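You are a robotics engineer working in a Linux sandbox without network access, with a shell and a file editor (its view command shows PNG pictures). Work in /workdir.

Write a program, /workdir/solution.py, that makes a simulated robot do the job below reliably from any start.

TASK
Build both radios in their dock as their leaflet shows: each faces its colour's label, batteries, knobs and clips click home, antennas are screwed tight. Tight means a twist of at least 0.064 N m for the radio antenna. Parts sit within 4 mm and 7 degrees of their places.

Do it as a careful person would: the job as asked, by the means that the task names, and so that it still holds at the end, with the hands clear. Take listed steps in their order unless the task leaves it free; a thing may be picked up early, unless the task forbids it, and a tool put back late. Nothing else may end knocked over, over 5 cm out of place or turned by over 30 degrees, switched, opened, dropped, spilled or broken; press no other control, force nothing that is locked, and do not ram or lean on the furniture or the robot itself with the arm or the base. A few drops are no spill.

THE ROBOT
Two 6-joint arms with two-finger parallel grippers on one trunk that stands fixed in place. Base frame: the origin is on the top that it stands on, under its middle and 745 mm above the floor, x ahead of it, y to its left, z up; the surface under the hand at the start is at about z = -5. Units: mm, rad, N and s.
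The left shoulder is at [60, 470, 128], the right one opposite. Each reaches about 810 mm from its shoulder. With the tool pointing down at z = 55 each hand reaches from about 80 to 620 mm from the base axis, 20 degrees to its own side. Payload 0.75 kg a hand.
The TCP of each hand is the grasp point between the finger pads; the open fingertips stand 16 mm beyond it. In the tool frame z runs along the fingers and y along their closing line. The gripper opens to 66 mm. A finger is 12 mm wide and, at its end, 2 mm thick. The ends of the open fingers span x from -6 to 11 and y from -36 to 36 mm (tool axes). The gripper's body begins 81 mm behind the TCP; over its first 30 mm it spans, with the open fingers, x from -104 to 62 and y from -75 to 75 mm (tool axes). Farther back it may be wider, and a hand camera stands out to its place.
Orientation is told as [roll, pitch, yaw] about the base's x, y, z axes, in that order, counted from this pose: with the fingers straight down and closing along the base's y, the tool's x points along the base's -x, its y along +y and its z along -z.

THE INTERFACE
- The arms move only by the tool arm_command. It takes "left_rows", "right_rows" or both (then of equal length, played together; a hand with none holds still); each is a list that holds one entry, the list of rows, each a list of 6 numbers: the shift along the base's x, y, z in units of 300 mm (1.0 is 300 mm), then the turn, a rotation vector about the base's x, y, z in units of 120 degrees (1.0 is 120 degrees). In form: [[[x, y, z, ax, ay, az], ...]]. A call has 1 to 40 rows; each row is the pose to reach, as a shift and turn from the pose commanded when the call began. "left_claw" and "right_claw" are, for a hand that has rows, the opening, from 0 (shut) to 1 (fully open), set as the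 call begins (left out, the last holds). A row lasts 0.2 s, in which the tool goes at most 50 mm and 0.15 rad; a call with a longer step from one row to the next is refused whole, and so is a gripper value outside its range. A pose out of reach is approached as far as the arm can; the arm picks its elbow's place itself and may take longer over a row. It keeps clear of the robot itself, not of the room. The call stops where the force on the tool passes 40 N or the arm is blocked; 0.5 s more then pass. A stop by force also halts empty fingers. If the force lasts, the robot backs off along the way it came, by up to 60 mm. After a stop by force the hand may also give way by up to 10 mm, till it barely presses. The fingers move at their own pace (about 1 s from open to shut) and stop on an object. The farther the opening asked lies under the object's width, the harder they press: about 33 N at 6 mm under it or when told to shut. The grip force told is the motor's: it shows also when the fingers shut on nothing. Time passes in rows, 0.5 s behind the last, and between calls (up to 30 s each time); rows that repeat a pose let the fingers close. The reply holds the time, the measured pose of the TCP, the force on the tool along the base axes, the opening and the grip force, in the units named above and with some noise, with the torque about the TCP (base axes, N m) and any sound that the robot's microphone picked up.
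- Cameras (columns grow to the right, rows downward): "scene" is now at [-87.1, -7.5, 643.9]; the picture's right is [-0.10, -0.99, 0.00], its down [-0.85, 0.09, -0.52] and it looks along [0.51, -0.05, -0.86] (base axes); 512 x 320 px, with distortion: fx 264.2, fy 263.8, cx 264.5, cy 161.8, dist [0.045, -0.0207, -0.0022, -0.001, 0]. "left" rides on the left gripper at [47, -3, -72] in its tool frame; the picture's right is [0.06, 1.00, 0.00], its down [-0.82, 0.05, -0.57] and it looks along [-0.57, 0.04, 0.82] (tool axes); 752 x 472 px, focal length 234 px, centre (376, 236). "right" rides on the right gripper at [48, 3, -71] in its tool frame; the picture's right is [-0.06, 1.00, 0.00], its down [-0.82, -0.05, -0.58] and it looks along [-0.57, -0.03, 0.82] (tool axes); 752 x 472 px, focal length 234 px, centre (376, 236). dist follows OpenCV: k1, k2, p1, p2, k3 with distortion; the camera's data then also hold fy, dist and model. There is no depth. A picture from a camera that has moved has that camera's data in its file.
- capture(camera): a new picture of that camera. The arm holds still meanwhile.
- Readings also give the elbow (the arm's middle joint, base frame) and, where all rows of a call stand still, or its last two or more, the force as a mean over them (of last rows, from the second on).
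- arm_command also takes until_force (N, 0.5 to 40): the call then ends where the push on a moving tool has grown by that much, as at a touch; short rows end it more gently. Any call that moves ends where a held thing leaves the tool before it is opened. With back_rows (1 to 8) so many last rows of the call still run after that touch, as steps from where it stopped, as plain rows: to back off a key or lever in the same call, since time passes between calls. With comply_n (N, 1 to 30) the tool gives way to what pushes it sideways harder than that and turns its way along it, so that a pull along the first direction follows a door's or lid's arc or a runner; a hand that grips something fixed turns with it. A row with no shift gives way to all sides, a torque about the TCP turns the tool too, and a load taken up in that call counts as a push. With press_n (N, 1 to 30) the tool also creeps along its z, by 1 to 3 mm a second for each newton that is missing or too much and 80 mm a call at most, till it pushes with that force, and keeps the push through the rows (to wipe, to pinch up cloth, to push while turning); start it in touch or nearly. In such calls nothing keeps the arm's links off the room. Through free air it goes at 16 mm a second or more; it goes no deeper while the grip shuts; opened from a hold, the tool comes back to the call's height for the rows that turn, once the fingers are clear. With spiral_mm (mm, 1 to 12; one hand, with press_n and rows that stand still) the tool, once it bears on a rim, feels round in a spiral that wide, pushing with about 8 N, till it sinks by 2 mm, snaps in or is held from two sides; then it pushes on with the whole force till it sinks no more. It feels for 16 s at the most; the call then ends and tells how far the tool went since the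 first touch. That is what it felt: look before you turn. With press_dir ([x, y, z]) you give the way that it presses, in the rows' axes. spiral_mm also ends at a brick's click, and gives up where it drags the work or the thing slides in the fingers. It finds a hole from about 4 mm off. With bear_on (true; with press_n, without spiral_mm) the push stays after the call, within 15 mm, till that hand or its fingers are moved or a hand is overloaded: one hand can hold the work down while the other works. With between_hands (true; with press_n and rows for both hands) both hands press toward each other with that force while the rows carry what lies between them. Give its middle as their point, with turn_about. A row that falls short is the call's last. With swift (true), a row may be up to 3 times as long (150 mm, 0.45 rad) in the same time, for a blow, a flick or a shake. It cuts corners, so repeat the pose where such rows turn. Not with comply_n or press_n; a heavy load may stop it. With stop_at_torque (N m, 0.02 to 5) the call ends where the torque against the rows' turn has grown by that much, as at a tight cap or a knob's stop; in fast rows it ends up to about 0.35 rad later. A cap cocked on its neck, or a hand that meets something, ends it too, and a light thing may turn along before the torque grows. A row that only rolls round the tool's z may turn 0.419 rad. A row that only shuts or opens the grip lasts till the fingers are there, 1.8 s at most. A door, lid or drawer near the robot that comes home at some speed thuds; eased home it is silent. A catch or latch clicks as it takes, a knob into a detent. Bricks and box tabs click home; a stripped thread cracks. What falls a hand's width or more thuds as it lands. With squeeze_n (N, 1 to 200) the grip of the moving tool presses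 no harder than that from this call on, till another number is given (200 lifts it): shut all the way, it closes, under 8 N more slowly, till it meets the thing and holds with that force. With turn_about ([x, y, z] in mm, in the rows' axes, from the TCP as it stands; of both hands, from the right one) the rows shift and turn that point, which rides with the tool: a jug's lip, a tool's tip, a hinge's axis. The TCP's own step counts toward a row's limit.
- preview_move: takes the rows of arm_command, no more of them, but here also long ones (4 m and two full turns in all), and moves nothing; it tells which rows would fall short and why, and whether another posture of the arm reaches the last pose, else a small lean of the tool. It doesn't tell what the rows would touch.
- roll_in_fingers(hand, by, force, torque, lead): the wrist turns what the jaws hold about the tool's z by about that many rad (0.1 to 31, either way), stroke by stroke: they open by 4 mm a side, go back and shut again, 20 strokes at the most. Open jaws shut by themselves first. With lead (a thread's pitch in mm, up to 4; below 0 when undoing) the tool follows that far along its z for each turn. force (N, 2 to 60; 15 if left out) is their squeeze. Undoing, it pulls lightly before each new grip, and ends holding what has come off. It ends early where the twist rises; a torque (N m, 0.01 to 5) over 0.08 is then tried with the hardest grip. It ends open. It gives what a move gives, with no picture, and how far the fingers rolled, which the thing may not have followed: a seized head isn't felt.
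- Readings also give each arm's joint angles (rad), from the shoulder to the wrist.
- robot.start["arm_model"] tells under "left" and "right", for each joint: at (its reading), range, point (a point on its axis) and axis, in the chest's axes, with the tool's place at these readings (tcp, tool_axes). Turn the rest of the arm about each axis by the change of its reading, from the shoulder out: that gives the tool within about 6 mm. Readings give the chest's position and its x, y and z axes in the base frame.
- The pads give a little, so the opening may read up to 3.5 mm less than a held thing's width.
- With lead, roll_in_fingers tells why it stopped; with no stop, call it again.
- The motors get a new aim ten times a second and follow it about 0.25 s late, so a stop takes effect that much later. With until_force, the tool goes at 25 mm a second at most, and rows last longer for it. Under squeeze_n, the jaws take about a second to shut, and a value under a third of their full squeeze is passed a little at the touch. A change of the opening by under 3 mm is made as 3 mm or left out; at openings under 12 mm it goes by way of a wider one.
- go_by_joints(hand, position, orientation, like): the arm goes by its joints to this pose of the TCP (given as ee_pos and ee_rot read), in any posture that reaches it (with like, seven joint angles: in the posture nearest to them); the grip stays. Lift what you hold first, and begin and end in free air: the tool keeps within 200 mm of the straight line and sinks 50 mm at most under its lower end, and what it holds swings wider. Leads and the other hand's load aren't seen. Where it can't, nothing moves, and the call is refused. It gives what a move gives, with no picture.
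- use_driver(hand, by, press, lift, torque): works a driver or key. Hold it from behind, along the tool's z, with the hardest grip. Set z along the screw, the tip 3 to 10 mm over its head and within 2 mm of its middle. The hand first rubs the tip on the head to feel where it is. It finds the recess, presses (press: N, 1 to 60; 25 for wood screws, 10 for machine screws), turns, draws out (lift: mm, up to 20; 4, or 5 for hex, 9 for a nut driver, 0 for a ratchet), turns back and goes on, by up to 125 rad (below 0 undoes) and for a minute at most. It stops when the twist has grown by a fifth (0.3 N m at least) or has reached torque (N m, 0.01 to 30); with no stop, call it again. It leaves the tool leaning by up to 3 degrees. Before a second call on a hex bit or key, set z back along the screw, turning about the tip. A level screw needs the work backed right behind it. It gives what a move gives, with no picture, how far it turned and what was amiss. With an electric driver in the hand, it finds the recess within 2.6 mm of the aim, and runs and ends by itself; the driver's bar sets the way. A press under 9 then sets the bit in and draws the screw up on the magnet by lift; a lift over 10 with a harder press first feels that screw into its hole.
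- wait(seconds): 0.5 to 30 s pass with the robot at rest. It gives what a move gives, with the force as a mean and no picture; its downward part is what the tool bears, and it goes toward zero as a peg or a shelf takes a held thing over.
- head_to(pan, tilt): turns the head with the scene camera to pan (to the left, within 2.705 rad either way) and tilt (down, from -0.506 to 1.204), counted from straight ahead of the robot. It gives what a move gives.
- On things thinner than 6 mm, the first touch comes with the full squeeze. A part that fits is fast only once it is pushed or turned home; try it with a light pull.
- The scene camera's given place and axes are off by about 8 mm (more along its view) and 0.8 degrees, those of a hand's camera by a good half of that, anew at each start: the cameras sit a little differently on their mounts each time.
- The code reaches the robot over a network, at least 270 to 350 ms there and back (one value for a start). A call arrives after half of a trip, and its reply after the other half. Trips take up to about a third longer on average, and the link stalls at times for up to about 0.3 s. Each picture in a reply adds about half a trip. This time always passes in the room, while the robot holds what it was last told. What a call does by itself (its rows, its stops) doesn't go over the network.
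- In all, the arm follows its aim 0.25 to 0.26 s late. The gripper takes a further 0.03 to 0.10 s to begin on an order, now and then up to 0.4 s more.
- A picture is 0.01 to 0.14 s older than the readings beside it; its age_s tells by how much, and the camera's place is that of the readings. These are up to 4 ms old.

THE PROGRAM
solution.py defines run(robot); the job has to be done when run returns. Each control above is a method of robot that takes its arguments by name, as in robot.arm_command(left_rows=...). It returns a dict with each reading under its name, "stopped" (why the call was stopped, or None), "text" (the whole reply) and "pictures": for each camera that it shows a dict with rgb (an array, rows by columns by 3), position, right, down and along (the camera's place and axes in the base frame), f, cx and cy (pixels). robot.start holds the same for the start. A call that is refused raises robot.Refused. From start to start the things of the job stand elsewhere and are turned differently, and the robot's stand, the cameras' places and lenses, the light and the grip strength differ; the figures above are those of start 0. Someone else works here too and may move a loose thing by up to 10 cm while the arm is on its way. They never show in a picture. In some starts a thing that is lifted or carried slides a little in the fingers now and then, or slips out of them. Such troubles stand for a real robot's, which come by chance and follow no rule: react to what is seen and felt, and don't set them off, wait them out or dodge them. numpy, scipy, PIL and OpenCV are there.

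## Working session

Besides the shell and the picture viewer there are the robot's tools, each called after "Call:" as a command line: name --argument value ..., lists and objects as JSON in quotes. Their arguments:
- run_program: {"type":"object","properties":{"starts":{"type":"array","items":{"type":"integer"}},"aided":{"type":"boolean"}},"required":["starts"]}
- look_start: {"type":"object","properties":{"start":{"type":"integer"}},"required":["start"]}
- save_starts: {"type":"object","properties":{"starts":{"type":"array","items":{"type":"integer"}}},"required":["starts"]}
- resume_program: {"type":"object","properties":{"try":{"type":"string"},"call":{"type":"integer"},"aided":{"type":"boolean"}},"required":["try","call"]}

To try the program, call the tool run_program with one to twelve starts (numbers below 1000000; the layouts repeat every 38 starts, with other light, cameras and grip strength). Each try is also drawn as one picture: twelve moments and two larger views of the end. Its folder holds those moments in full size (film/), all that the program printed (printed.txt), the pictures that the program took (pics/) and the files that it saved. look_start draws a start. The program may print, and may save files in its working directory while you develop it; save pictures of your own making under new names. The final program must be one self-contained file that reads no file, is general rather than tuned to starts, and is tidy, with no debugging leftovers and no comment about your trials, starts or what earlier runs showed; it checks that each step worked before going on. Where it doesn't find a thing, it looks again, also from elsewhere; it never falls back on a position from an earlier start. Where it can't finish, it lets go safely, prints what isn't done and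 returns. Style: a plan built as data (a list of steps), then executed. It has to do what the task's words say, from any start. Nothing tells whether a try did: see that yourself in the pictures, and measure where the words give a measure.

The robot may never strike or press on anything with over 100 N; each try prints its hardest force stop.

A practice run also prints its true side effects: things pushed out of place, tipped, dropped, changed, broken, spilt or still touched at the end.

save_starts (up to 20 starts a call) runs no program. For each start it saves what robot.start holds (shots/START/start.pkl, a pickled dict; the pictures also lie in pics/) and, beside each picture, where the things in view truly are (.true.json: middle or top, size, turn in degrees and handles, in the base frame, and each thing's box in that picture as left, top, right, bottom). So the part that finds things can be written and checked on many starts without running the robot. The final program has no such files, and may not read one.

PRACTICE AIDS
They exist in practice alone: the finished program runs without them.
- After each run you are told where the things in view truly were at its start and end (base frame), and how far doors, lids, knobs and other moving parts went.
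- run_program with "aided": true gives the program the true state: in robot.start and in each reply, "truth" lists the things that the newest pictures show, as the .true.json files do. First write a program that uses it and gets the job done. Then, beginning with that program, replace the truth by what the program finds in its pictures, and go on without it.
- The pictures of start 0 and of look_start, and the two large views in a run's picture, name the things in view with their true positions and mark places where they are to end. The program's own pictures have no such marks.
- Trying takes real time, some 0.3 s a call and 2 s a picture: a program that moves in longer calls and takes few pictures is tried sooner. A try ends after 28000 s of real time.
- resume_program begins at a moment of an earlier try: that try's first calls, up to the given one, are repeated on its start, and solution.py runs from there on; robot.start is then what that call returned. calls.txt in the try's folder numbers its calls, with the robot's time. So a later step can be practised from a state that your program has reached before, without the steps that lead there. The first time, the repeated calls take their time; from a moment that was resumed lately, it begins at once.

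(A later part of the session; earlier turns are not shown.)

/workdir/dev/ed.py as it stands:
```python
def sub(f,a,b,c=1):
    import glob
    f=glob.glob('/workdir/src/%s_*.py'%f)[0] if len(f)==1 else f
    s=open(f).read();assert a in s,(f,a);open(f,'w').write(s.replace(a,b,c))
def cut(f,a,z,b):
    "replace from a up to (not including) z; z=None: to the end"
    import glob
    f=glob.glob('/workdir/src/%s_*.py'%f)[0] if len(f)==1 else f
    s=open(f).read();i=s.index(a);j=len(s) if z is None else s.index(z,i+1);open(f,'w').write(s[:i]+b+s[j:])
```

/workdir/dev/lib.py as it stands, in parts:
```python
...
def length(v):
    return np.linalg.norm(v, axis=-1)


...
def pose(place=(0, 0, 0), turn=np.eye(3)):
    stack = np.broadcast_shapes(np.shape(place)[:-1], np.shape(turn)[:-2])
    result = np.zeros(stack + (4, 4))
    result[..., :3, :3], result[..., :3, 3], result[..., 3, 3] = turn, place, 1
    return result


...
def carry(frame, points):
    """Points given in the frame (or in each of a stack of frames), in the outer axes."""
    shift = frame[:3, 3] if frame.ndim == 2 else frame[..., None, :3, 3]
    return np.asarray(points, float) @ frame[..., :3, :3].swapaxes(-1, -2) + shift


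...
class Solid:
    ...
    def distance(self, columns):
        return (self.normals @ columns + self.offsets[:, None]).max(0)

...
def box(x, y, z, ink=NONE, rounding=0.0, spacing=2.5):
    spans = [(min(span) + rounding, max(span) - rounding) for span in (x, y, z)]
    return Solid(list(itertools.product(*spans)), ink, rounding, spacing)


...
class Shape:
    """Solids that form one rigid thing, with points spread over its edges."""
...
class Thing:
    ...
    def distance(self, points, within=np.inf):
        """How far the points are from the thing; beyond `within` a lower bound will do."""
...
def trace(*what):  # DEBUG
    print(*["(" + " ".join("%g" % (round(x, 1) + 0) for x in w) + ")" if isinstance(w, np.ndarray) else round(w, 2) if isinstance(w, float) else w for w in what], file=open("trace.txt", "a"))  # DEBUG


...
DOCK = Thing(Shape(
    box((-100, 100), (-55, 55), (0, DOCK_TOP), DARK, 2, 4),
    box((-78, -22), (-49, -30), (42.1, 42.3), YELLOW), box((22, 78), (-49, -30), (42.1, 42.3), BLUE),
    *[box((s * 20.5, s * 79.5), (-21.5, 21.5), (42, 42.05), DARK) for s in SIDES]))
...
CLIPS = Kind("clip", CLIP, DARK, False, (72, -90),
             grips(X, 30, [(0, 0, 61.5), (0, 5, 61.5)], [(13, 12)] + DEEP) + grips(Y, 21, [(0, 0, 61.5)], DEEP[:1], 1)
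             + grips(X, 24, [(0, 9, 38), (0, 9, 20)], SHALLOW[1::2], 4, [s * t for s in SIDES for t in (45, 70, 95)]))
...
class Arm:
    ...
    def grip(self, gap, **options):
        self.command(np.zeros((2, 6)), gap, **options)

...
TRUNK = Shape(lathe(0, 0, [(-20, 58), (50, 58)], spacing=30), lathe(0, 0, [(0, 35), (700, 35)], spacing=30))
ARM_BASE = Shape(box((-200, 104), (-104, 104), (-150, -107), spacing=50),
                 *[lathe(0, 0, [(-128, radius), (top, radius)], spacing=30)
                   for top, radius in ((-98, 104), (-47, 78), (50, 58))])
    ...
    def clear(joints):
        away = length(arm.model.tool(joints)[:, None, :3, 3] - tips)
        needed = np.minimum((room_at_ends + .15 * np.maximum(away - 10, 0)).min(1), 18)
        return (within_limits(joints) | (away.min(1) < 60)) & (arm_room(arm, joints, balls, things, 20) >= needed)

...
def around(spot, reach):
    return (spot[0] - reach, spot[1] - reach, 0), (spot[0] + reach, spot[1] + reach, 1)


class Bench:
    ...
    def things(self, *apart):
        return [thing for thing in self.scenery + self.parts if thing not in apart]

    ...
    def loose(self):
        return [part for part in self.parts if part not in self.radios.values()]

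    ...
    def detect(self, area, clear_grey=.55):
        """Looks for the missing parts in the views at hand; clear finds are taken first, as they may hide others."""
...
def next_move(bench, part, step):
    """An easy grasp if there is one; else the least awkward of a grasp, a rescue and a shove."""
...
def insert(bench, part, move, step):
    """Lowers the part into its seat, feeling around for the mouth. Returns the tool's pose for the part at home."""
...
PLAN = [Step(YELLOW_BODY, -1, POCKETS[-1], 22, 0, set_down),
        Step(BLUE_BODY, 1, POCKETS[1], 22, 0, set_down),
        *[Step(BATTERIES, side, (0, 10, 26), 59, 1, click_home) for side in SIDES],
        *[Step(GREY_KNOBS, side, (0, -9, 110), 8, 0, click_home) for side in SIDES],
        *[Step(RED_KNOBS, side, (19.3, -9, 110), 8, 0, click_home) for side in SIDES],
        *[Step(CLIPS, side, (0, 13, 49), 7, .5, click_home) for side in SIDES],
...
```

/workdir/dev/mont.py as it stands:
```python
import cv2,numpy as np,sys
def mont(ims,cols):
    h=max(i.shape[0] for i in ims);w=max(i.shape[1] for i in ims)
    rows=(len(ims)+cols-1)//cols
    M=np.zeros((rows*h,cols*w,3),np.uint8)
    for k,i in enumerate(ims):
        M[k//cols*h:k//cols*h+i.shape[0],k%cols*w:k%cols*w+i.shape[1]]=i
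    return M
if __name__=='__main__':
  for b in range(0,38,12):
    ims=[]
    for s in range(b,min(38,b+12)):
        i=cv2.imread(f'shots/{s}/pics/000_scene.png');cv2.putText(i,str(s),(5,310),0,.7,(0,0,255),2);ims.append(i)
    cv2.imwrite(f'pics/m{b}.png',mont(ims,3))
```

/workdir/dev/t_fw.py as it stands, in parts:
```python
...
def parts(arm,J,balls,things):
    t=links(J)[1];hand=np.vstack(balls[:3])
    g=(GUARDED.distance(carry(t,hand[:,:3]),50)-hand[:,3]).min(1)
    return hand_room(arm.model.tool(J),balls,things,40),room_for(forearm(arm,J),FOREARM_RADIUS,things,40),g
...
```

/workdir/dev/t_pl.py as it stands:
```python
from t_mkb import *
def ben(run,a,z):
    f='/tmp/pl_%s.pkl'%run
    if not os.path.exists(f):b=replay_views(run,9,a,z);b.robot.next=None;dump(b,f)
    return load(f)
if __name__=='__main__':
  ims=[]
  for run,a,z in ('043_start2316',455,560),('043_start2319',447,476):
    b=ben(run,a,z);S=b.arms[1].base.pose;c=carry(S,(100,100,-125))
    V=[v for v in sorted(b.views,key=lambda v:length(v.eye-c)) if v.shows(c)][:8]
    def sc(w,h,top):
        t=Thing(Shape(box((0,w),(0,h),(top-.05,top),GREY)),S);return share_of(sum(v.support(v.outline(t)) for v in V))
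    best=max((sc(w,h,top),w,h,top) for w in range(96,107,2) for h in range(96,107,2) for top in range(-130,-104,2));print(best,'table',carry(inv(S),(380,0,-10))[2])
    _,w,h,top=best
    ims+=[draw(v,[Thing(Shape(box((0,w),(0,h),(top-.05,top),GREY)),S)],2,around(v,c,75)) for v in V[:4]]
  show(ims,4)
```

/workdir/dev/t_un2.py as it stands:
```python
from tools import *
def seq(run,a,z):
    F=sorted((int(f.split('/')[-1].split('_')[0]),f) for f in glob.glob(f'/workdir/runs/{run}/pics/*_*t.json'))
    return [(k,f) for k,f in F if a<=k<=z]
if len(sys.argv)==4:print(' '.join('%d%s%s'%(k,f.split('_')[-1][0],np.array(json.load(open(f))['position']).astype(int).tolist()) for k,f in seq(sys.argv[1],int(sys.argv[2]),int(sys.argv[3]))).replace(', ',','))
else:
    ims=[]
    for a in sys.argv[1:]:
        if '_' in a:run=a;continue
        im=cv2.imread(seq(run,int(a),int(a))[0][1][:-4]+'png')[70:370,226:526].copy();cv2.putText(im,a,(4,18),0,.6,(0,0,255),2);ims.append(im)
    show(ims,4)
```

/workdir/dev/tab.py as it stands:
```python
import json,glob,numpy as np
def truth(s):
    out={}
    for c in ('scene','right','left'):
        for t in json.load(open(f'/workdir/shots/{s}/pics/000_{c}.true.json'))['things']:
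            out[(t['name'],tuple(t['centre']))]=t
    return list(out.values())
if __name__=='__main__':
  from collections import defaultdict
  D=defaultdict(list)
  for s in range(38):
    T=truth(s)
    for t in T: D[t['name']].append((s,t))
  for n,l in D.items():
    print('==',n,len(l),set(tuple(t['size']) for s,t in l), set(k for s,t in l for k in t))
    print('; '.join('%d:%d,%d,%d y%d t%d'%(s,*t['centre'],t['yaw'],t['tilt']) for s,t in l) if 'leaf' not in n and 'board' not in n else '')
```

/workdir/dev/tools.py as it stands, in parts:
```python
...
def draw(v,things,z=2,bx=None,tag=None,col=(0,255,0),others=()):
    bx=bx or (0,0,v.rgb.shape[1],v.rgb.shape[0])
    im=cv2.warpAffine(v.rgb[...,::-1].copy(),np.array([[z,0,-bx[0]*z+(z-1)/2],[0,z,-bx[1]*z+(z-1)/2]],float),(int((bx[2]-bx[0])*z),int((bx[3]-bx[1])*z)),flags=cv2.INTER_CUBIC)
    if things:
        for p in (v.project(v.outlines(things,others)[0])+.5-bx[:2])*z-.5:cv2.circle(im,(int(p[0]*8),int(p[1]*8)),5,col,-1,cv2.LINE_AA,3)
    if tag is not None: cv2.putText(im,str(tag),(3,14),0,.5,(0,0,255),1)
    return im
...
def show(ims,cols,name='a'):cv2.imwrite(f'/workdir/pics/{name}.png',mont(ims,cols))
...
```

```bash
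cd /workdir && cp -r src dev/src_042 && python - <<'E'
import sys;sys.path.insert(0,'dev')
from ed import *
sub('e','''ARM_BASE = Shape(box((-200, 104), (-104, 104), (-150, -107), spacing=50),
''','''ARM_BASE = Shape(box((-200, 0), (-104, 104), (-150, -107), spacing=50),
                 *[box((-200, 106), (-106, 106), (z - 1, z), spacing=50) for z in (-128, -136)],
''')
E
cat > dev/t_pl2.py <<'E'
from t_pl import *
def dg(b,p,ok):print('  guess',p.kind.name,p.middle,p.pose[:3,2],np.round(p.score,2),ok,flush=True)
lib.debug_guess=dg
b=ben('043_start2316',455,560)
for a in b.arms:a.base.shape=ARM_BASE
print([ (p.kind.name,p.middle) for p in b.loose()],[k.name for k in b.needed],len(b.views))
print('plate top',carry(b.arms[1].base.pose,(100,100,-128)),b.arms[1].base.pose[:3,3])
c=[p for p in b.loose() if p.kind is CLIPS]
for p in c:b.parts.remove(p)
t=time.time();b.detect(around((400,0),150));print(time.time()-t)
for p in b.loose():
    if p.kind is CLIPS:
        m=next_move(b,p,PLAN[9]);print(m.cost,m.arm.name,m.purpose,m.end[:3,3],m.grip[1:],time.time()-t)
        V=sorted(p.views,key=lambda v:length(v.eye-p.middle))[:4]
        show([draw(v,[p],2.5,tools.around(v,p.middle,60)) for v in V],4)
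E
sed -i 's/^from t_pl import \*/from t_pl import *\nimport tools\naround=lib.around/' dev/t_pl2.py
cat src/*.py > dev/lib.py; cd dev; OMP_NUM_THREADS=1 python t_pl2.py
```

```text
[('antenna', array([345.12,  70.08,  42.49])), ('antenna', array([-345.36,   69.56,   41.74])), ('clip', array([378.6 , -24.1 ,   4.05]))] ['clip', 'antenna', 'antenna'] 48
plate top [388.49  -3.9   -6.94] [504.7  -84.04 121.35]
  guess clip [408.66  -1.4   -1.94] [-0.21 -0.97 -0.12] [0.59 0.71] False
3.14347767829895
```

```bash
cd /workdir/dev && cat > t_pl3.py <<'E'
from t_pl import *
import tools
around=lib.around
G=[]
def dg(b,p,ok):print('  guess',p.kind.name,p.middle,p.pose[:3,2],np.round(p.score,2),ok,flush=True);G.append(p)
lib.debug_guess=dg
b=ben('043_start2316',455,560)
for p in [p for p in b.loose() if p.kind is CLIPS]:b.parts.remove(p)
print([t for t in b.T if 'clip' in t['name']])
ims=[]
for V in b.views[:5],b.views[5:21],b.views[21:41]:
    W=b.views;b.views=V;G.clear();b.detect(around((400,0),150));b.views=W
    for p in G[:1]:
        pts=carry(p.pose,p.shape.points)
        print('minz',pts[:,2].min(),[round(np.mean(t.distance(pts)<-2),2) for t in b.things(p,DOCK)])
        V=sorted(p.views,key=lambda v:length(v.eye-p.middle))[:4]
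        ims+=[draw(v,[p],2.5,tools.around(v,p.middle,60)) for v in V]
        if p in b.parts:b.parts.remove(p)
show(ims,4)
E
OMP_NUM_THREADS=1 python t_pl3.py
```

```text
[{'name': 'belt clip', 'centre': [262.0, 57.0, 111.0], 'size': [30.0, 21.0, 68.0], 'yaw': -100.0, 'tilt': 0, 'foot_top_z': [77.0, 145.0]}, {'name': 'belt clip', 'centre': [164.0, -391.0, 1.0], 'size': [30.0, 21.0, 68.0], 'yaw': -113.0, 'tilt': 72, 'foot_top_z': [-20.0, 21.0]}]
  guess clip [405.06  -0.85  -6.27] [ 0.26  0.93 -0.26] [0.39 0.48] False
minz -25.029268814727857 [np.float64(0.0), np.float64(0.0), np.float64(0.0), np.float64(0.0), np.float64(0.0), np.float64(0.0), np.float64(0.0), np.float64(0.0), np.float64(0.0), np.float64(0.0), np.float64(0.0), np.float64(0.0), np.float64(0.0), np.float64(0.0), np.float64(0.0), np.float64(0.0)]
  guess clip [408.88  -3.24  -0.33] [-0.22 -0.97 -0.11] [0.57 0.58] False
minz -14.11856934898313 [np.float64(0.0), np.float64(0.0), np.float64(0.0), np.float64(0.0), np.float64(0.0), np.float64(0.0), np.float64(0.0), np.float64(0.0), np.float64(0.0), np.float64(0.0), np.float64(0.0), np.float64(0.04), np.float64(0.0), np.float64(0.0), np.float64(0.0), np.float64(0.0)]
  guess clip [409.35  -2.28  -7.4 ] [-0.23 -0.94  0.26] [0.55 0.78] True
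minz -11.84139708599227 [np.float64(0.0), np.float64(0.0), np.float64(0.0), np.float64(0.0), np.float64(0.0), np.float64(0.0), np.float64(0.0), np.float64(0.0), np.float64(0.0), np.float64(0.0), np.float64(0.0), np.float64(0.01), np.float64(0.0), np.float64(0.0), np.float64(0.0), np.float64(0.0)]
```

View /workdir/pics/a.png

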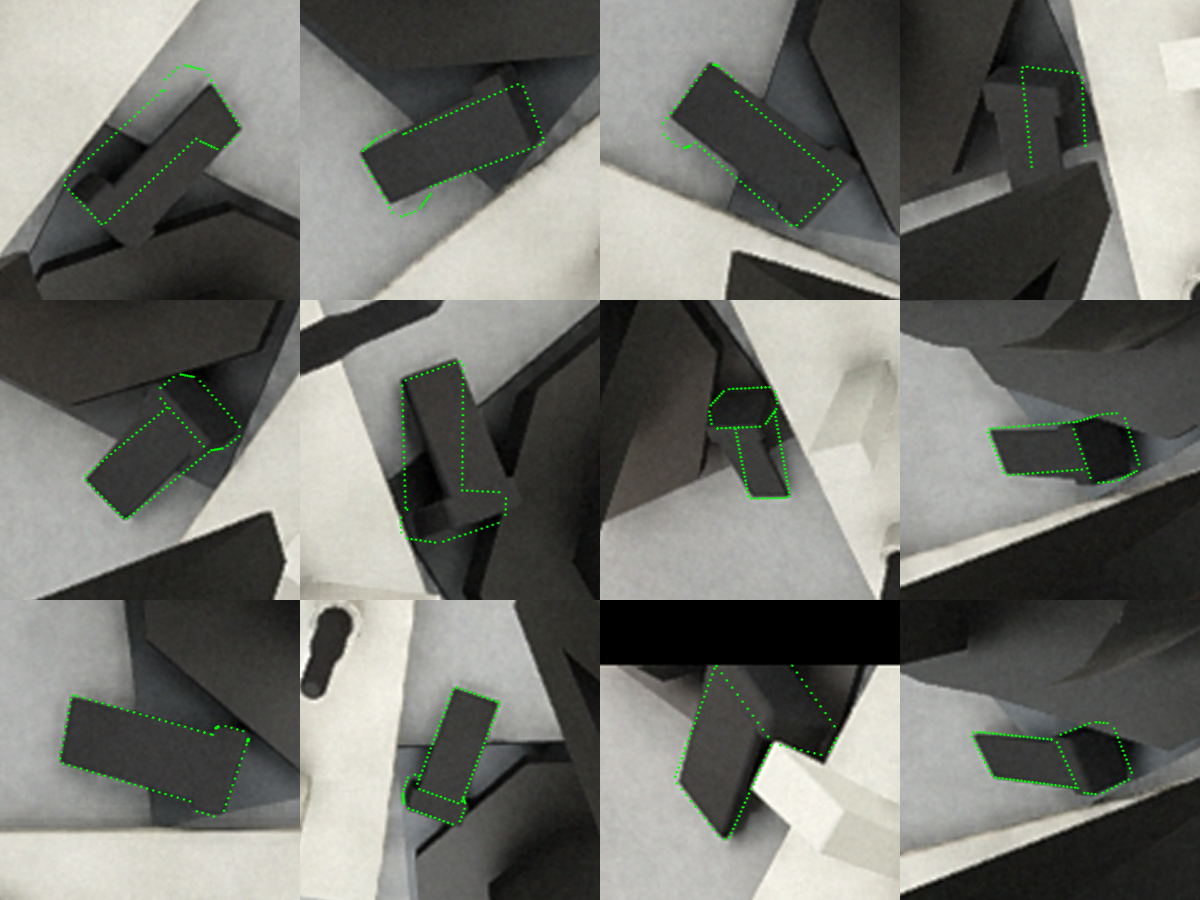

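```bash
cd /workdir && grep -h "parked" runs/03[5-9]*/trace.txt runs/04*/trace.txt | head -3; python - <<'E'
import glob,re,numpy as np
Z=[]
for f in sorted(glob.glob('/workdir/runs/0[34]*/trace.txt')):
    last='';prev=''
    for l in open(f):
        if '==' in l:last=l
        if 'parked' in l:
            v=[float(x) for x in re.findall(r'-?\d+\.?\d*',l.split('parked')[1])]
            Z.append(v[2])
            if v[2]>4.5:print(f.split('/')[-2],last.strip()[:110],'|',prev.strip()[:90],'|',v[:3])
        prev=l
print(len(Z),np.percentile(Z,[0,5,50,95,99,100]))
E
```

```text
  parked (-1.1 0.5 -1.7 0.1 0.2 -0.2) (0.7 -0.9 1.1)
  parked (0.6 -0.4 -0.2 0 -0.3 -0.4) (-0.5 1.3 6)
  parked (0.6 1.3 1.2 0.3 -0.1 0.1) (1 -0.9 14.5)
032_start14 == yellow body -1 left 1.1 last (0 0 1) lean [0, 0] (22, 34, 0.0) | #199 yellow body 0.27 moved (-0.1 0 18 0.5 0.4 0.1) true (-165.5 -34.7 9.5) err (-11.9 6.1 | [5.3, -2.1, 11.0]
032_start14 == yellow body -1 left 1.14 last (0 0 1) lean [0, 0] (22, 34, 0.0) | [235 arm_command] stopped in row 4 (left hand): the force on the tool passed its limit at  | [-5.3, 5.4, 4.7]
032_start14 == yellow body -1 left 1.33 last (0 0 1) lean [0, 0] (22, 34, 0.0) | #384 yellow body 0.39 moved (0.6 -0.2 18.8 1.1 2.3 0) true (-146.1 -45.1 17.6) err (-1.8 - | [1.4, 0.1, 4.7]
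032_start14 == blue body 1 right 1.08 last (0 0 1) lean [0, 0] (22, 34, 0.0) | #457 blue body 0.67 moved (2.3 0.1 18.7 -0.6 0.1 0.1) true (297 11.9 15.5) err (-0.6 -0.7  | [-1.5, 1.2, 5.7]
032_start17 == blue body 1 right 1.1 last (0 0 1) lean [0, 0] (22, 34, 0.0) | #103 blue body 0.38 moved (-0.4 -0.1 13.9 -0.4 -1.1 -0.7) true (154.8 -69.8 14.5) err (16. | [-5.4, 0.6, 12.6]
032_start19 == blue body 1 right 5.1 last (0 0 1) lean [16, 0] (22, 34, 0.5) | #178 blue body 0.52 moved (2.8 0 20.6 -0.5 -0.9 -0.3) true (108.9 131.8 7.8) err (-1.3 1.5 | [0.6, 0.2, 9.0]
036_start24 == battery 1 right 3.88 (175.1 -9.9 -0.6) (0 0 1) lean [15, 75] (48, 60, 1.5) | #156 battery 0.99 moved (0.5 -0.2 -0.9 0.3 -0.7 -0.4) true (169.5 -17 37.5) err (0 -0.4 -1 | [0.0, -0.5, 5.3]
038_start63 == clip 1 left 3.53 (207.3 110 -7.4) (-1 0 0.3) lean [41, 42] (30, 42, 0.5) | trim 5 (0.1 0.6 -0.3) (0.9 -0.1 -0.4) | [0.1, -0.3, 6.2]
039_start48 == battery 1 right 4.15 (162.3 -40.1 7.4) (1 0.3 0) lean [1, 0] (48, 60, 2.5) | trim 5 (1.9 0.5 -3.1) (-1.2 -1.2 -1.2) | [-1.2, -0.9, 8.6]
909 [-4.4   -0.7    0.6    2.2    4.052 12.6  ]
```

```bash
cd /workdir && cat runs/042_start2319/printed.txt; head -c 600 runs/042_start2319/calls.txt; cd dev; python t_un2.py 042_start2319 430 620
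```

```text
Setback: the clip is not where it was.
Setback: no clip was found.
Setback: no clip was found.
Setback: no clip was found.
Setback: no clip was found.
Setback: no clip was found.
Setback: no clip was found.
Setback: no clip was found.
Setback: no clip was found.
Setback: no clip was found.
Stopped: no clip was found. Not done: clip (blue radio), antenna (yellow radio), antenna (blue radio).
1 2.5 s arm_command
2 7.0 s arm_command
3 7.3 s capture
4 13.2 s arm_command
5 13.4 s capture
6 19.1 s arm_command
7 19.4 s capture
8 26.8 s arm_command
9 27.1 s capture
10 30.0 s arm_command
11 30.3 s capture
12 34.9 s arm_command
13 35.3 s capture
14 42.5 s arm_command
15 42.9 s capture
16 52.0 s arm_command
17 53.8 s arm_command
18 54.1 s capture
19 61.7 s arm_command
20 62.1 s capture
21 66.5 s arm_command
22 66.8 s capture
23 76.0 s arm_command
24 78.8 s arm_command
25 79.1 s capture
26 87.4 s arm_command
27 95.7 s arm_command
28 96.0 s capture
29 104.4 s arm_command
30 104.7 s capture
31436l[270,119,265] 439r[335,-272,136] 447r[262,17,250] 449r[263,18,237] 460r[272,17,262] 463l[368,401,137] 465l[185,525,146] 467l[141,398,152] 469l[387,440,102] 478l[302,352,194] 485l[220,357,204] 492l[259,83,249] 494l[254,81,227] 503l[251,82,256] 507r[264,-354,150] 509r[56,-322,150] 511r[117,-262,141] 513r[217,-377,133] 524r[135,-273,111] 532r[189,-283,199] 535r[178,-216,215] 537r[322,-263,232] 539r[133,-348,221] 541r[282,-326,223] 544r[313,-398,246] 547l[345,323,250] 550l[431,121,246] 553l[289,610,221] 555l[134,289,260] 557l[367,74,268] 559l[592,239,243] 561l[0,281,244] 563l[162,147,254] 566r[249,-302,251] 568r[220,-134,259] 570r[474,-90,258] 572r[430,-454,254] 574r[-21,-189,274] 577r[285,-459,241] 579r[124,-46,263] 581r[447,-329,259] 584l[246,227,254] 586l[429,463,237] 588l[116,257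,253] 590l[400,535,250] 592l[426,116,253] 594l[218,471,259] 596l[399,107,260] 598l[367,355,256] 601l[105,384,275] 603l[157,86,249] 606r[285,-292,246] 608r[226,-89,266] 610r[398,-470,241] 612r[87,-262,248] 614r[240,-52,236] 616r[96,-243,270] 618r[244,-498,227] 620r[417,-89,254]
```

```bash
cd /workdir && cat dev/t_48i.py; ls dev | tr '\n' ' '; ls /tmp/bench_* | wc -l; cat dev/x_aid.py dev/x1.py; cat dev/mk.sh dev/clean.sh dev/rep.sh dev/rs.sh
```

```text
import t_mkb
from t_mkb import *
plain=stream
def burnt(run):
    W={}
    for n,kw,o in plain(run):
        for c,p in (o.get('pictures') or {}).items():
            if c!='scene':
                W.setdefault(c,np.percentile(p['rgb'].mean(2),70));p['rgb']=np.clip(p['rgb']*(256/W[c]),0,255).astype(np.uint8)
        yield n,kw,o
for run in os.environ.get('RUNS','039_start48 029_start0 029_start2 030_start13 033_start21 032_start12 032_start18 035_start24 035_start27 039_start49')  .split()[int(sys.argv[1])::2]:
    f='/tmp/burnt_%s.pkl'%run
    if not os.path.exists(f):t_mkb.stream=burnt if '48' not in run else plain;dump(t_mkb.rebuild(run),f)
    b=load(f);b.detect(TABLE_AREA)
    e=lambda p:min(length(p.middle-carry(inv(b.D),t['centre'])) for t in b.truth if KN.get(t['name']) is p.kind)
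    print(run,'burnt %.2f'%np.mean([np.mean(v.rgb[v.blind==0]>249) for v in b.views]),'MISSING',[k.name for k in b.missing()],' '.join('%s:%.2f/%.0f'%(p.kind.name[:2],p.score[0],e(p)) for p in b.parts),flush=True)
both.sh cal0.py cal2.pkl cal22.pkl cal4.pkl calib.pkl clean.sh crops.py ed.py final_041.py.txt final_042.py.txt fing0.py kin0.py lib.py lib0.py mk.sh mk0.sh model0.py mont.py plot.py rep.sh rep2.sh rs.sh src_042 t_13.py t_14.py t_21.py t_25.py t_29.py t_30.py t_48.py t_48b.py t_48c.py t_48d.py t_48e.py t_48f.py t_48g.py t_48h.py t_48i.py t_a.py t_ant.py t_cmd.py t_conf.py t_d18.py t_det.py t_early.py t_fit.py t_fv.py t_fw.py t_g.py t_g2.py t_g3.py t_g4.py t_g5.py t_g6.py t_g7.py t_gc.py t_gc2.py t_hk.py t_inhand.py t_ins.py t_k.py t_l.py t_l2.py t_last.py t_lay.py t_m.py t_mem.py t_mkb.py t_mv.py t_n.py t_n2.py t_o.py t_om.py t_p.py t_pl.py t_pl2.py t_pl3.py t_plan.py t_q.py t_r.py t_rec.py t_ref.py t_sag.py t_sat.py t_self.py t_sk.py t_slip.py t_slip2.py t_u.py t_un.py t_un2.py t_v.py t_w.py t_way.py tab.py tools.py top.py un.py vis0.py vs.py x1.py x2.py x_aid.py x_drop.py x_guard.py x_short.py x_survey.py x_weak.py 39


import pickle
np.set_printoptions(precision=1,suppress=True,linewidth=200)
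class Rec:
    """Wraps the robot, logs calls."""
    def __init__(s,r): s._r=r;s.start=r.start;s.Refused=r.Refused;s.log=[('start',{},r.start)];s.f=open('log.pkls','wb');pickle.dump(s.log[0],s.f)
    def __getattr__(s,n):
        def f(**kw):
            o=getattr(s._r,n)(**kw);pickle.dump((n,kw,o),s.f);s.f.flush();s.log.append((n,kw,{k:v for k,v in o.items() if k!='pictures'}))
            x=[l for l in o.get('text','').split('\n') if l and not l.startswith(('left','right','chest','head','time_s','stops so far'))]
            if x and n!='capture':trace('  [%d %s]'%(len(s.log)-1,n),' | '.join(x)[:300])
            return o
        return f
def true_dock(T):
    A=sorted([t['centre'] for t in T if 'antenna' in t['name']],key=lambda c:-c[1]);A=np.array(A,float)
    R=rot(swing(X,unit((A[-1]-A[0])*(1,1,0))));return pose((A[0]+A[-1])/2-R@(0,70,42.5),R)
HALF={'body':59,'battery':39,'clip':34,'grey':11,'red':8.5,'antenna':42.5,'leaflet':132.5}
def true_pose(t,dock):
    h=[v for k,v in HALF.items() if k in t['name']]
    return inv(dock)@pose(t['centre'],rot(Z*t['yaw']*DEG)@rot(X*t['tilt']*DEG))@pose(-Z*(h[0] if h else 0))
KN={'yellow radio body':YELLOW_BODY,'blue radio body':BLUE_BODY,'battery pack':BATTERIES,'belt clip':CLIPS,'grey channel knob':GREY_KNOBS,'red volume knob':RED_KNOBS,'radio antenna':ANTENNAS}
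def use_truth(b):
    T=[]
    for n,kw,o in b.robot.log:
        for t in o.get('truth') or []:
            if not any(t['name']==u['name'] and length(np.subtract(t['centre'],u['centre']))<14 for u in T):T.append(t)
    b.D=true_dock(T)
    b.scenery[-2:]=[Thing(LEAFLET,true_pose(t,b.D)) for t in T if 'leaf' in t['name']]
    b.parts=[Part(KN[t['name']],true_pose(t,b.D)) for t in T if t['name'] in KN]
    for p in b.parts:p.views=[v for v in b.views if v.shows(p.middle[None])[0] and length(v.eye-p.middle)<400]
def tell(b,part):
    T=[t for t in b.robot.log[-1][2].get('truth') or [] if KN.get(t['name']) is part.kind]
    if T:
        t=min(T,key=lambda t:length(true_pose(t,b.D)[:3,3]-part.pose[:3,3]))
        trace('   truth',part.kind.name,true_pose(t,b.D)[:3,3],'tilt',t['tilt'],'rv',rotvec(true_pose(t,b.D)[:3,:3])/DEG,'| est',part.pose[:3,3],rotvec(part.pose[:3,:3])/DEG if not part.kind.round else part.pose[:3,2]/DEG)
import sys,types
_m=types.ModuleType('lib');_m.__dict__.update({k:v for k,v in globals().items() if not k.startswith('__')});sys.modules['lib']=_m
for _v in list(_m.__dict__.values()):
    if isinstance(_v,type) and _v.__module__ in('<run_path>','__main__'):_v.__module__='lib'
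def _named(robot):
    d={k:v for k,v in _m.__dict__.items() if isinstance(v,(Shape,Thing,Kind))};d.update({'STAND%d'%i:t for i,t in enumerate(STANDS)});d['robot']=robot;return d
def save(b,name):
    ids={id(v):k for k,v in _named(b.robot).items()}
    class P(pickle.Pickler):
        def persistent_id(s,o):return ids.get(id(o))
    with open(name,'wb') as f:P(f).dump((b,b.robot.start));pickle.dump(DICE.bit_generator.state,f)
    trace('saved',name,'at call',len(b.robot.log)-1)
def restore(robot,name):
    class U(pickle.Unpickler):
        def persistent_load(s,k):return _named(robot)[k]
    f=open(name,'rb');b,robot.start=U(f).load();DICE.bit_generator.state=pickle.load(f) if f.peek(1) else DICE.bit_generator.state;return b
def nearest_truth(b,o,kind,at):
    T=[t for t in o.get('truth') or [] if KN.get(t['name']) is kind]
    return min(T,key=lambda t:length(true_pose(t,b.D)[:3,3]-at)) if T and hasattr(b,'D') else None
def debug_view(b,v,part,share,step=None):
    n=len(b.robot.log)-1;t=nearest_truth(b,b.robot.log[-1][2],part.kind,part.pose[:3,3]);o=['  #%d'%n,part.kind.name,'%.2f'%share]
    if step is not None:o+=['moved',step*[1,1,1,57,57,57]]
    if t:
        P=true_pose(t,b.D);m=part.kind.shape.middle*Z;o+=['true',carry(P,m)-part.pose[:3,:3]@m,'err',carry(part.pose,m)-carry(P,m),'tilt %d/%.0f'%(t['tilt'],np.arccos(part.pose[2,2]*.999999)/DEG)]
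    trace(*o)
    z=2
    if getattr(debug_view,'n',0)!=n:debug_view.im=cv2.resize(v.rgb[:400,126:626,::-1],None,fx=z,fy=z,interpolation=cv2.INTER_CUBIC)
    debug_view.n=n;im=debug_view.im
    for p in (v.project(v.outline(part,b.things())[0])+.5-(126,0))*z-.5:cv2.circle(im,(int(p[0]*8),int(p[1]*8)),5,(0,255,0),-1,cv2.LINE_AA,3)
    cv2.imwrite('v%04d.jpg'%n,im)
def debug_truth(b,arm,step):
    t=nearest_truth(b,b.robot.capture(camera=arm.name),step.kind,b.seat(step)[:3,3])
    if t:trace('     true',true_pose(t,b.D)[:3,3],t['yaw'],t['tilt'])
def debug_guess(b,p,ok):
    if not hasattr(b,'D'):
        T=[t for n,kw,o in b.robot.log for t in o.get('truth') or []]
        if T:b.D=true_dock(T)
    o=['  found' if ok else '     rejected',p.kind.name,p.middle,'%.2f/%.2f'%p.score,'tilt %.0f'%(np.arccos(p.pose[2,2]*.99999)/DEG)]+(['hole %.2f'%hole_on_top(p)] if p.kind in KNOBS else [])
    T=[t for n,kw,r in b.robot.log[-60:] for t in r.get('truth') or [] if KN.get(t['name']) is p.kind]
    if T:o+=['err %.1f'%min(length(carry(inv(b.D),t['centre'])-p.middle) for t in T)]
    if ok or p.score[0]>.6:trace(*o)
def _gs(v):return {k:x for k,x in v.__dict__.items() if k not in('tone','white')}|{'blurred':{}}
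View.__getstate__=_gs
def steps(b,k0):
    import time
    for k,step in list(enumerate(PLAN))[k0:]:
        trace('cpu',time.process_time());save(b,'state%d.pkl'%k);
        try:carry_out(b,step)
        except Setback as r:print('FAILED',k,r);trace('FAILED',k,str(r));break
    else:trace('DONE')
    for a in b.arms:b.withdraw(a)
def run(robot):
    robot=Rec(robot)
    try:
        if RESUME:steps(restore(robot,'/workdir/runs/%s/state%d.pkl'%RESUME),RESUME[1])
        else:b=Bench(robot,[s.kind for s in PLAN]);b.find_bearings();b.survey();steps(b,0)
    finally:
        import resource,time;trace('peak MB',resource.getrusage(0).ru_maxrss//1024,'cpu',time.process_time())
RESUME=None
#!/bin/sh
# usage: mk.sh [extra files]; builds dev/lib.py (library) and solution.py (library + extras)
cd /workdir; cat src/*.py > dev/lib.py; cat src/*.py "$@" > solution.py
#!/bin/sh
# builds the final solution.py without the debugging lines
cd /workdir; cat src/*.py | grep -v '# DEBUG$' | python -c "
import sys,re
s=sys.stdin.read()
s=s.replace('''    except Setback as setback:
        free_hand''','''    except Setback:
        free_hand''')
s=re.sub(r'\n{4,}','\n\n\n',s)
open('solution.py','w').write(s)"
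python -c "import ast;ast.parse(open('/workdir/solution.py').read())"; wc -l solution.py
#!/bin/sh
cd /workdir; for r in runs/$1_*; do echo "--- $r $(grep -c '^==' $r/trace.txt) moves $(grep twists $r/trace.txt | cut -c9- | tr -d '\n')"; grep -E '^!!|shoved|FAILED|DONE|\[[0-9]+ ' $r/trace.txt | grep -v -E 'stops so far: [0-9]*, the hardest at [0-9]* N$|heard: snap$|torque grew|^!!.*stopped in' | cut -c1-110 | head -${N:-14}; done; python dev/t_mv.py $(cd runs; ls -d $1_*)
#!/bin/sh
# rs.sh RUN K: builds a solution.py that resumes from that state
cd /workdir; echo "RESUME=('$1',$2)" > /tmp/x2.py; sh dev/mk.sh dev/x_aid.py dev/x1.py /tmp/x2.py $3; grep "state$2.pkl" runs/$1/trace.txt
```

```bash
cd /workdir && cat src/d_arm.py
```

```text
# ---------------------------------------------------------------- an arm

UPPER_ARM, FOREARM, HAND = np.array([59.55, 0, 300]), 300.0, 199.7
EASY_SPAN = 584.0  # from shoulder to wrist
LOWEST = np.array([-3.0, -1.7, .47, -2.6, .3, -2.97])
HIGHEST = np.array([3.0, 1.17, 2.95, 2.6, 2.1, 2.97])
EASY_RANGE = (-2.9, -1.6, .7, -2.5, .35, -2.9), (2.9, 1.1, 2.9, 2.5, 1.78, 2.9)  # for the turning points of a way
SAG = np.array([0, -.017, -.007, 0, 0, 0])  # by how much a joint's aim has to lead it against gravity
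FRICTION = np.array([.002, .010, .005, .0025, .003, .002])  # and against friction, either way
STIFFNESS = np.array([43, 265, 227, 10, 37, 10]) * 1000.0  # N mm per rad
DOWN = np.diag([-1.0, 1, -1])


def links(joints):
    """Elbow and tool pose, seen from the shoulder."""
    q = np.moveaxis(np.asarray(joints), -1, 0)[..., None]
    waist = rot(Z * q[0])
    elbow, forearm = waist @ rot(Y * q[1]) @ UPPER_ARM, waist @ rot(Y * (q[1] + q[2]))
    hand = forearm @ rot(Z * q[3]) @ rot(Y * q[4]) @ rot(Z * q[5])
    return elbow, pose(elbow + forearm[..., 2] * FOREARM + hand[..., 2] * HAND, hand)


def joints_for(tool):
    """The joint angles for a tool pose seen from the shoulder; out of reach, the elbow comes out straight."""
    x, y, z = np.moveaxis(tool[..., :3, 3] - tool[..., :3, 2] * HAND, -1, 0)
    span, upper, crank = np.sqrt(x * x + y * y + z * z), length(UPPER_ARM), np.arctan2(UPPER_ARM[0], UPPER_ARM[2])
    waist = np.arctan2(y, x)
    lean = np.arctan2(np.hypot(x, y), z)
    lean -= np.arccos(np.clip((upper ** 2 + span ** 2 - FOREARM ** 2) / (2 * upper * span), -1, 1))
    bend = np.arccos(np.clip((span ** 2 - upper ** 2 - FOREARM ** 2) / (2 * upper * FOREARM), -1, 1))
    m = (rot(Z * waist[..., None]) @ rot(Y * (lean + bend)[..., None])).swapaxes(-1, -2) @ tool[..., :3, :3]
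    return np.stack([waist, lean - crank, bend + crank, np.arctan2(m[..., 1, 2], m[..., 0, 2]),
                     np.arccos(np.clip(m[..., 2, 2], -1, 1)), np.arctan2(m[..., 2, 1], -m[..., 2, 0])], -1)


def within_limits(joints):
    bracket_free = (joints[..., 4] < 1.8) | (np.abs(joints[..., 5]) < 2.1)
    return ((joints > LOWEST) & (joints < HIGHEST)).all(-1) & bracket_free


class Calibration:
    """Learns from the hand's pictures where the shoulder, the joints' zeros and the camera truly are."""

    LOOSE = np.r_[[12] * 3, [1.2 * DEG] * 3, np.array([.1, 1, 1, 4, 2, 2]) * DEG, [4] * 3, [.7 * DEG] * 3]
    NOISE = doubt(.35, .08)

    def __init__(self, shoulder, mount):
        self.nominal = shoulder, mount
        self.errors, self.spread = np.zeros(18), np.diag(self.LOOSE ** 2)
        self.sightings, self.finger_sighting = [], None

    def shoulder(self, errors=None):
        return moved(self.nominal[0], (self.errors if errors is None else errors)[..., :6])

    def mount(self, errors=None):
        return moved(self.nominal[1], (self.errors if errors is None else errors)[..., 12:])

    def tool(self, joints, errors=None):
        errors = self.errors if errors is None else errors
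        return self.shoulder(errors) @ links(joints + errors[..., 6:12])[1]

    def elbow(self, joints):
        return carry(self.shoulder(), links(joints + self.errors[6:12])[0])

    def camera(self, joints, errors=None):
        return self.tool(joints, errors) @ self.mount(errors)

    def joints(self, tool):
        return joints_for(inv(self.shoulder()) @ tool) - self.errors[6:12]

    def slopes(self, model):
        """How a pose that depends on the errors changes with each of them (... x 6 x 18)."""
        trials = self.errors + np.diag(self.LOOSE) * 1e-3
        here = model(self.errors)
        steps = change(here, model(trials.reshape((18,) + (1,) * (here.ndim - 2) + (18,))))
        return np.moveaxis(steps, 0, -1) / (self.LOOSE * 1e-3)

    def camera_doubt(self, joints):
        slopes = self.slopes(lambda errors: self.camera(joints, errors))
        return slopes @ self.spread @ slopes.T + self.NOISE

    def add(self, joints, camera, system):
        """Takes in that the camera was found at that pose, with the normal equations that held it there."""
        self.sightings.append((joints, camera, np.linalg.solve(np.eye(6) + system[:, :6] @ self.NOISE, system)))
        self.solve()

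    def add_fingers(self, mount, system):
        self.finger_sighting = mount, np.linalg.solve(np.eye(6) + system[:, :6] @ doubt(.15, .03), system)
        self.solve()

    def solve(self):
        joints, cameras, systems = (np.array(column) for column in zip(*self.sightings))
        terms = [(lambda errors: self.camera(joints, errors), cameras, systems)]
        if self.finger_sighting:
            mount, system = self.finger_sighting
            terms.append((lambda errors: self.mount(errors) @ np.eye(4)[None], mount[None], system[None]))
        for robust in (0, 1, 1):
            matrix, vector = np.diag(self.LOOSE ** -2.0), -self.errors / self.LOOSE ** 2
            for model, found, system in terms:
                miss, slopes = change(found, model(self.errors))[..., None], self.slopes(model)
                strain = system[..., :6] @ miss
                trusted = slopes.swapaxes(1, 2) / (1 + robust * (miss * strain).sum(1) / 20)[..., None]
                matrix += (trusted @ system[..., :6] @ slopes).sum(0)
                vector += (trusted @ (system[..., 6:] - strain)).sum(0)[:, 0]
            self.spread = np.linalg.inv(matrix)
            self.errors = self.errors + self.spread @ vector


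class Arm:
    """One arm: its readings, its moves in the dock's frame and its camera."""

    def __init__(self, robot, side):
        self.robot, self.side, self.name = robot, side, "left" if side < 0 else "right"
        self.shoulder = pose((60, -470 * side, 128))
        self.snaps = self.pops = 0  # heard as parts click home, and as they come loose again
        self.read(robot.start)
        self.lead = np.clip(0, SAG - FRICTION, SAG + FRICTION)  # of each joint's aim over the joint
        self.mount = inv(self.shoulder @ links(self.joints)[1]) @ camera_pose(robot.start["pictures"][self.name])
        self.rest = joints_for(pose((210, 0, 170), DOWN))
        self.model = self.base = self.load = self.grasp = None

    def read(self, reply):
        turn = Rotation.from_euler("xyz", reply[self.name + "_ee_rot"]).as_matrix() @ DOWN
        self.joints = joints_for(inv(self.shoulder) @ pose(reply[self.name + "_ee_pos"], turn))
        self.gap, self.force = reply[self.name + "_finger_gap"], np.array(reply[self.name + "_wrist_force"])
        self.twist = -turn[:, 2] @ reply[self.name + "_moment"]
        heard = str(reply.get("heard"))
        self.snaps, self.pops = self.snaps + heard.count("snap"), self.pops + heard.count("pop")
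        return reply

    @property
    def clicks(self):
        return self.snaps - self.pops

    @property
    def tool(self):
        return self.model.tool(self.joints)

    def eased(self, tool):
        """The tool pose, leaned toward the shoulder about its fingertips where the arm would else be stretched."""
        outward = tool[..., :3, 3] - self.model.shoulder()[:3, 3]
        lean = np.clip((length(outward - tool[..., :3, 2] * HAND) - EASY_SPAN) / (.85 * HAND), 0, .4)
        step = np.concatenate([0 * outward, unit(np.cross(outward, Z)) * lean[..., None]], -1)
        return moved(tool @ pose(PINCH), step) @ pose(-PINCH)

    def command(self, rows, gap=None, **options):
        """Plays the rows; returns why they were stopped, or None."""
        if gap is not None:
            options[self.name + "_claw"] = float(np.clip(gap / OPEN, 0, 1))
        try:
            return self.read(self.robot.arm_command(**{self.name + "_rows": [rows.tolist()]}, **options))["stopped"]
        except self.robot.Refused as refusal:
            raise Setback(str(refusal)) from refusal

    def follow(self, path, gap=None, dwell=1, push=None):
        """Goes through these joint angles, one a row, aiming ahead of each joint by what it trails.

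        A move that is to end in touch has a push: so many newtons are to bear straight down at its end.
        """
        steps = np.diff([self.joints, *path], axis=0)
        aims = path + SAG + FRICTION * np.sign(steps) * (np.abs(steps) > 5e-4)
        if push:
            levers = (links(path[-1])[1][2, 3] - links(path[-1] + 1e-3 * np.eye(6))[1][:, 2, 3]) / 1e-3
            aims += np.linspace(.5, 1, len(aims) + 1)[1:, None] * push * levers / STIFFNESS
        jump = change(links(self.joints + self.lead)[1], links(aims[0])[1])
        extra_rows = int(max(length(jump[:3]) / 47, length(jump[3:]) / .14))
        ramp = np.linspace(self.joints + self.lead, aims[0], extra_rows + 2)
        aims = np.vstack([ramp[1:-1], aims] + [aims[-1]] * dwell)
        for batch in (aims[k:k + 40] for k in range(0, max(len(aims) - 1, 1), 39)):
            rows = change(links(self.joints + self.lead)[1], links(batch)[1]) / np.repeat([300, 120 * DEG], 3)
            stopped = self.command(rows, gap)
            self.lead = np.clip(0 if stopped else batch[-1] - self.joints, SAG - FRICTION, SAG + FRICTION)
            if stopped and push is None:
                raise Setback("the %s arm was %s" % (self.name, stopped))
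            if stopped:
                return
        sliding = np.abs(steps[-2:].sum(0)) > 2 * FRICTION + .005
        self.lead = np.where(sliding, aims[-1] - path[-1], self.lead) if push is None else aims[-1] - self.joints

    def paced(self, corners, speed=34.0):
        """Rows along straight pieces between joint angles, gathering and losing speed gently."""
        corners = [self.joints, *corners]
        fine = np.vstack([np.linspace(a, b, 40) for a, b in zip(corners, corners[1:])])
        steps = change(links(fine[:-1])[1], links(fine[1:])[1])
        joint_steps = np.abs(np.diff(fine, axis=0)).max(1)
        cost = np.max([length(steps[:, :3]) / speed, length(steps[:, 3:]) / .115, joint_steps / .16], 0)
        way = np.r_[0, np.cumsum(cost + 1e-9)]
        count = int(way[-1] + 1.9)
        pace = np.minimum(1, .55 * np.minimum(np.arange(count) + 1, count - np.arange(count)))
        marks = np.cumsum(pace) / pace.sum() * way[-1]
        return np.stack([np.interp(marks, way, column) for column in fine.T], 1)

    def line(self, goal, start=None):
        """Joint angles along the straight line of the tool to a pose."""
        start = self.tool if start is None else start
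        step = change(start, goal)
        count = int(max(length(step[:3]) / 8, length(step[3:]) / .08)) + 1
        return self.model.joints(moved(start, np.linspace(0, 1, count + 1)[1:, None] * step))

    def slide(self, goal, speed=12.0, **options):
        return self.follow(self.paced(self.line(goal), speed), **options)

    def trim(self, goal, point, within=.7, height=1.5):
        """Brings a point of the tool to where the goal has it; the outer joints, which stick least, do the last bit."""
        target, outer = carry(goal, point), np.eye(6)[2:5]
        for _ in range(6):
            miss = target - carry(self.tool, point)
            if length(miss[:2]) > 3.5 or length(change(self.tool, goal)[3:]) > 1.5 * DEG:
                self.slide(goal)
            elif length(miss[:2]) > within or abs(miss[2]) > height:
                slopes = (carry(self.model.tool(self.joints + 1e-3 * outer), [point])[:, 0] - target + miss) / 1e-3
                used = slice(0 if abs(miss[2]) > .7 * height or abs(goal[2, 2]) < .9 else 1, 3)
                weight = np.array([1, 1, .5])
                step = np.linalg.lstsq((slopes[used] * weight).T, miss * weight, rcond=.1)[0] @ outer[used]
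                self.follow([self.joints + .8 * step])
            else:
                break
        _ > 3 and trace("trim", _, target - carry(self.tool, point), change(self.tool, goal)[3:] / DEG)  # DEBUG

    def roll(self, angle, pace, **options):
        """Turns the hand about its own axis, by so many rad a row."""
        axis, count = links(self.joints + self.lead)[1][:3, 2], int(abs(angle) / pace) + 1
        turns = rotvec(rot(np.minimum(np.arange(1, count + 3) / count, 1)[:, None] * angle * axis))
        return self.command(np.c_[0 * turns, turns / (120 * DEG)], **options)

    def grip(self, gap, **options):
        self.command(np.zeros((2, 6)), gap, **options)

    def capture(self):
        """A view from the hand's camera at the pose that the calibration expects."""
        picture = self.robot.capture(camera=self.name)["pictures"][self.name]
        view = View(picture, self.model.camera(self.joints))
        view.blind = view.cover(fingers_at(self.tool, self.gap), 4 if self.model.finger_sighting else 14)
        view.arm, view.joints = self, self.joints  # DEBUG
        return view
```

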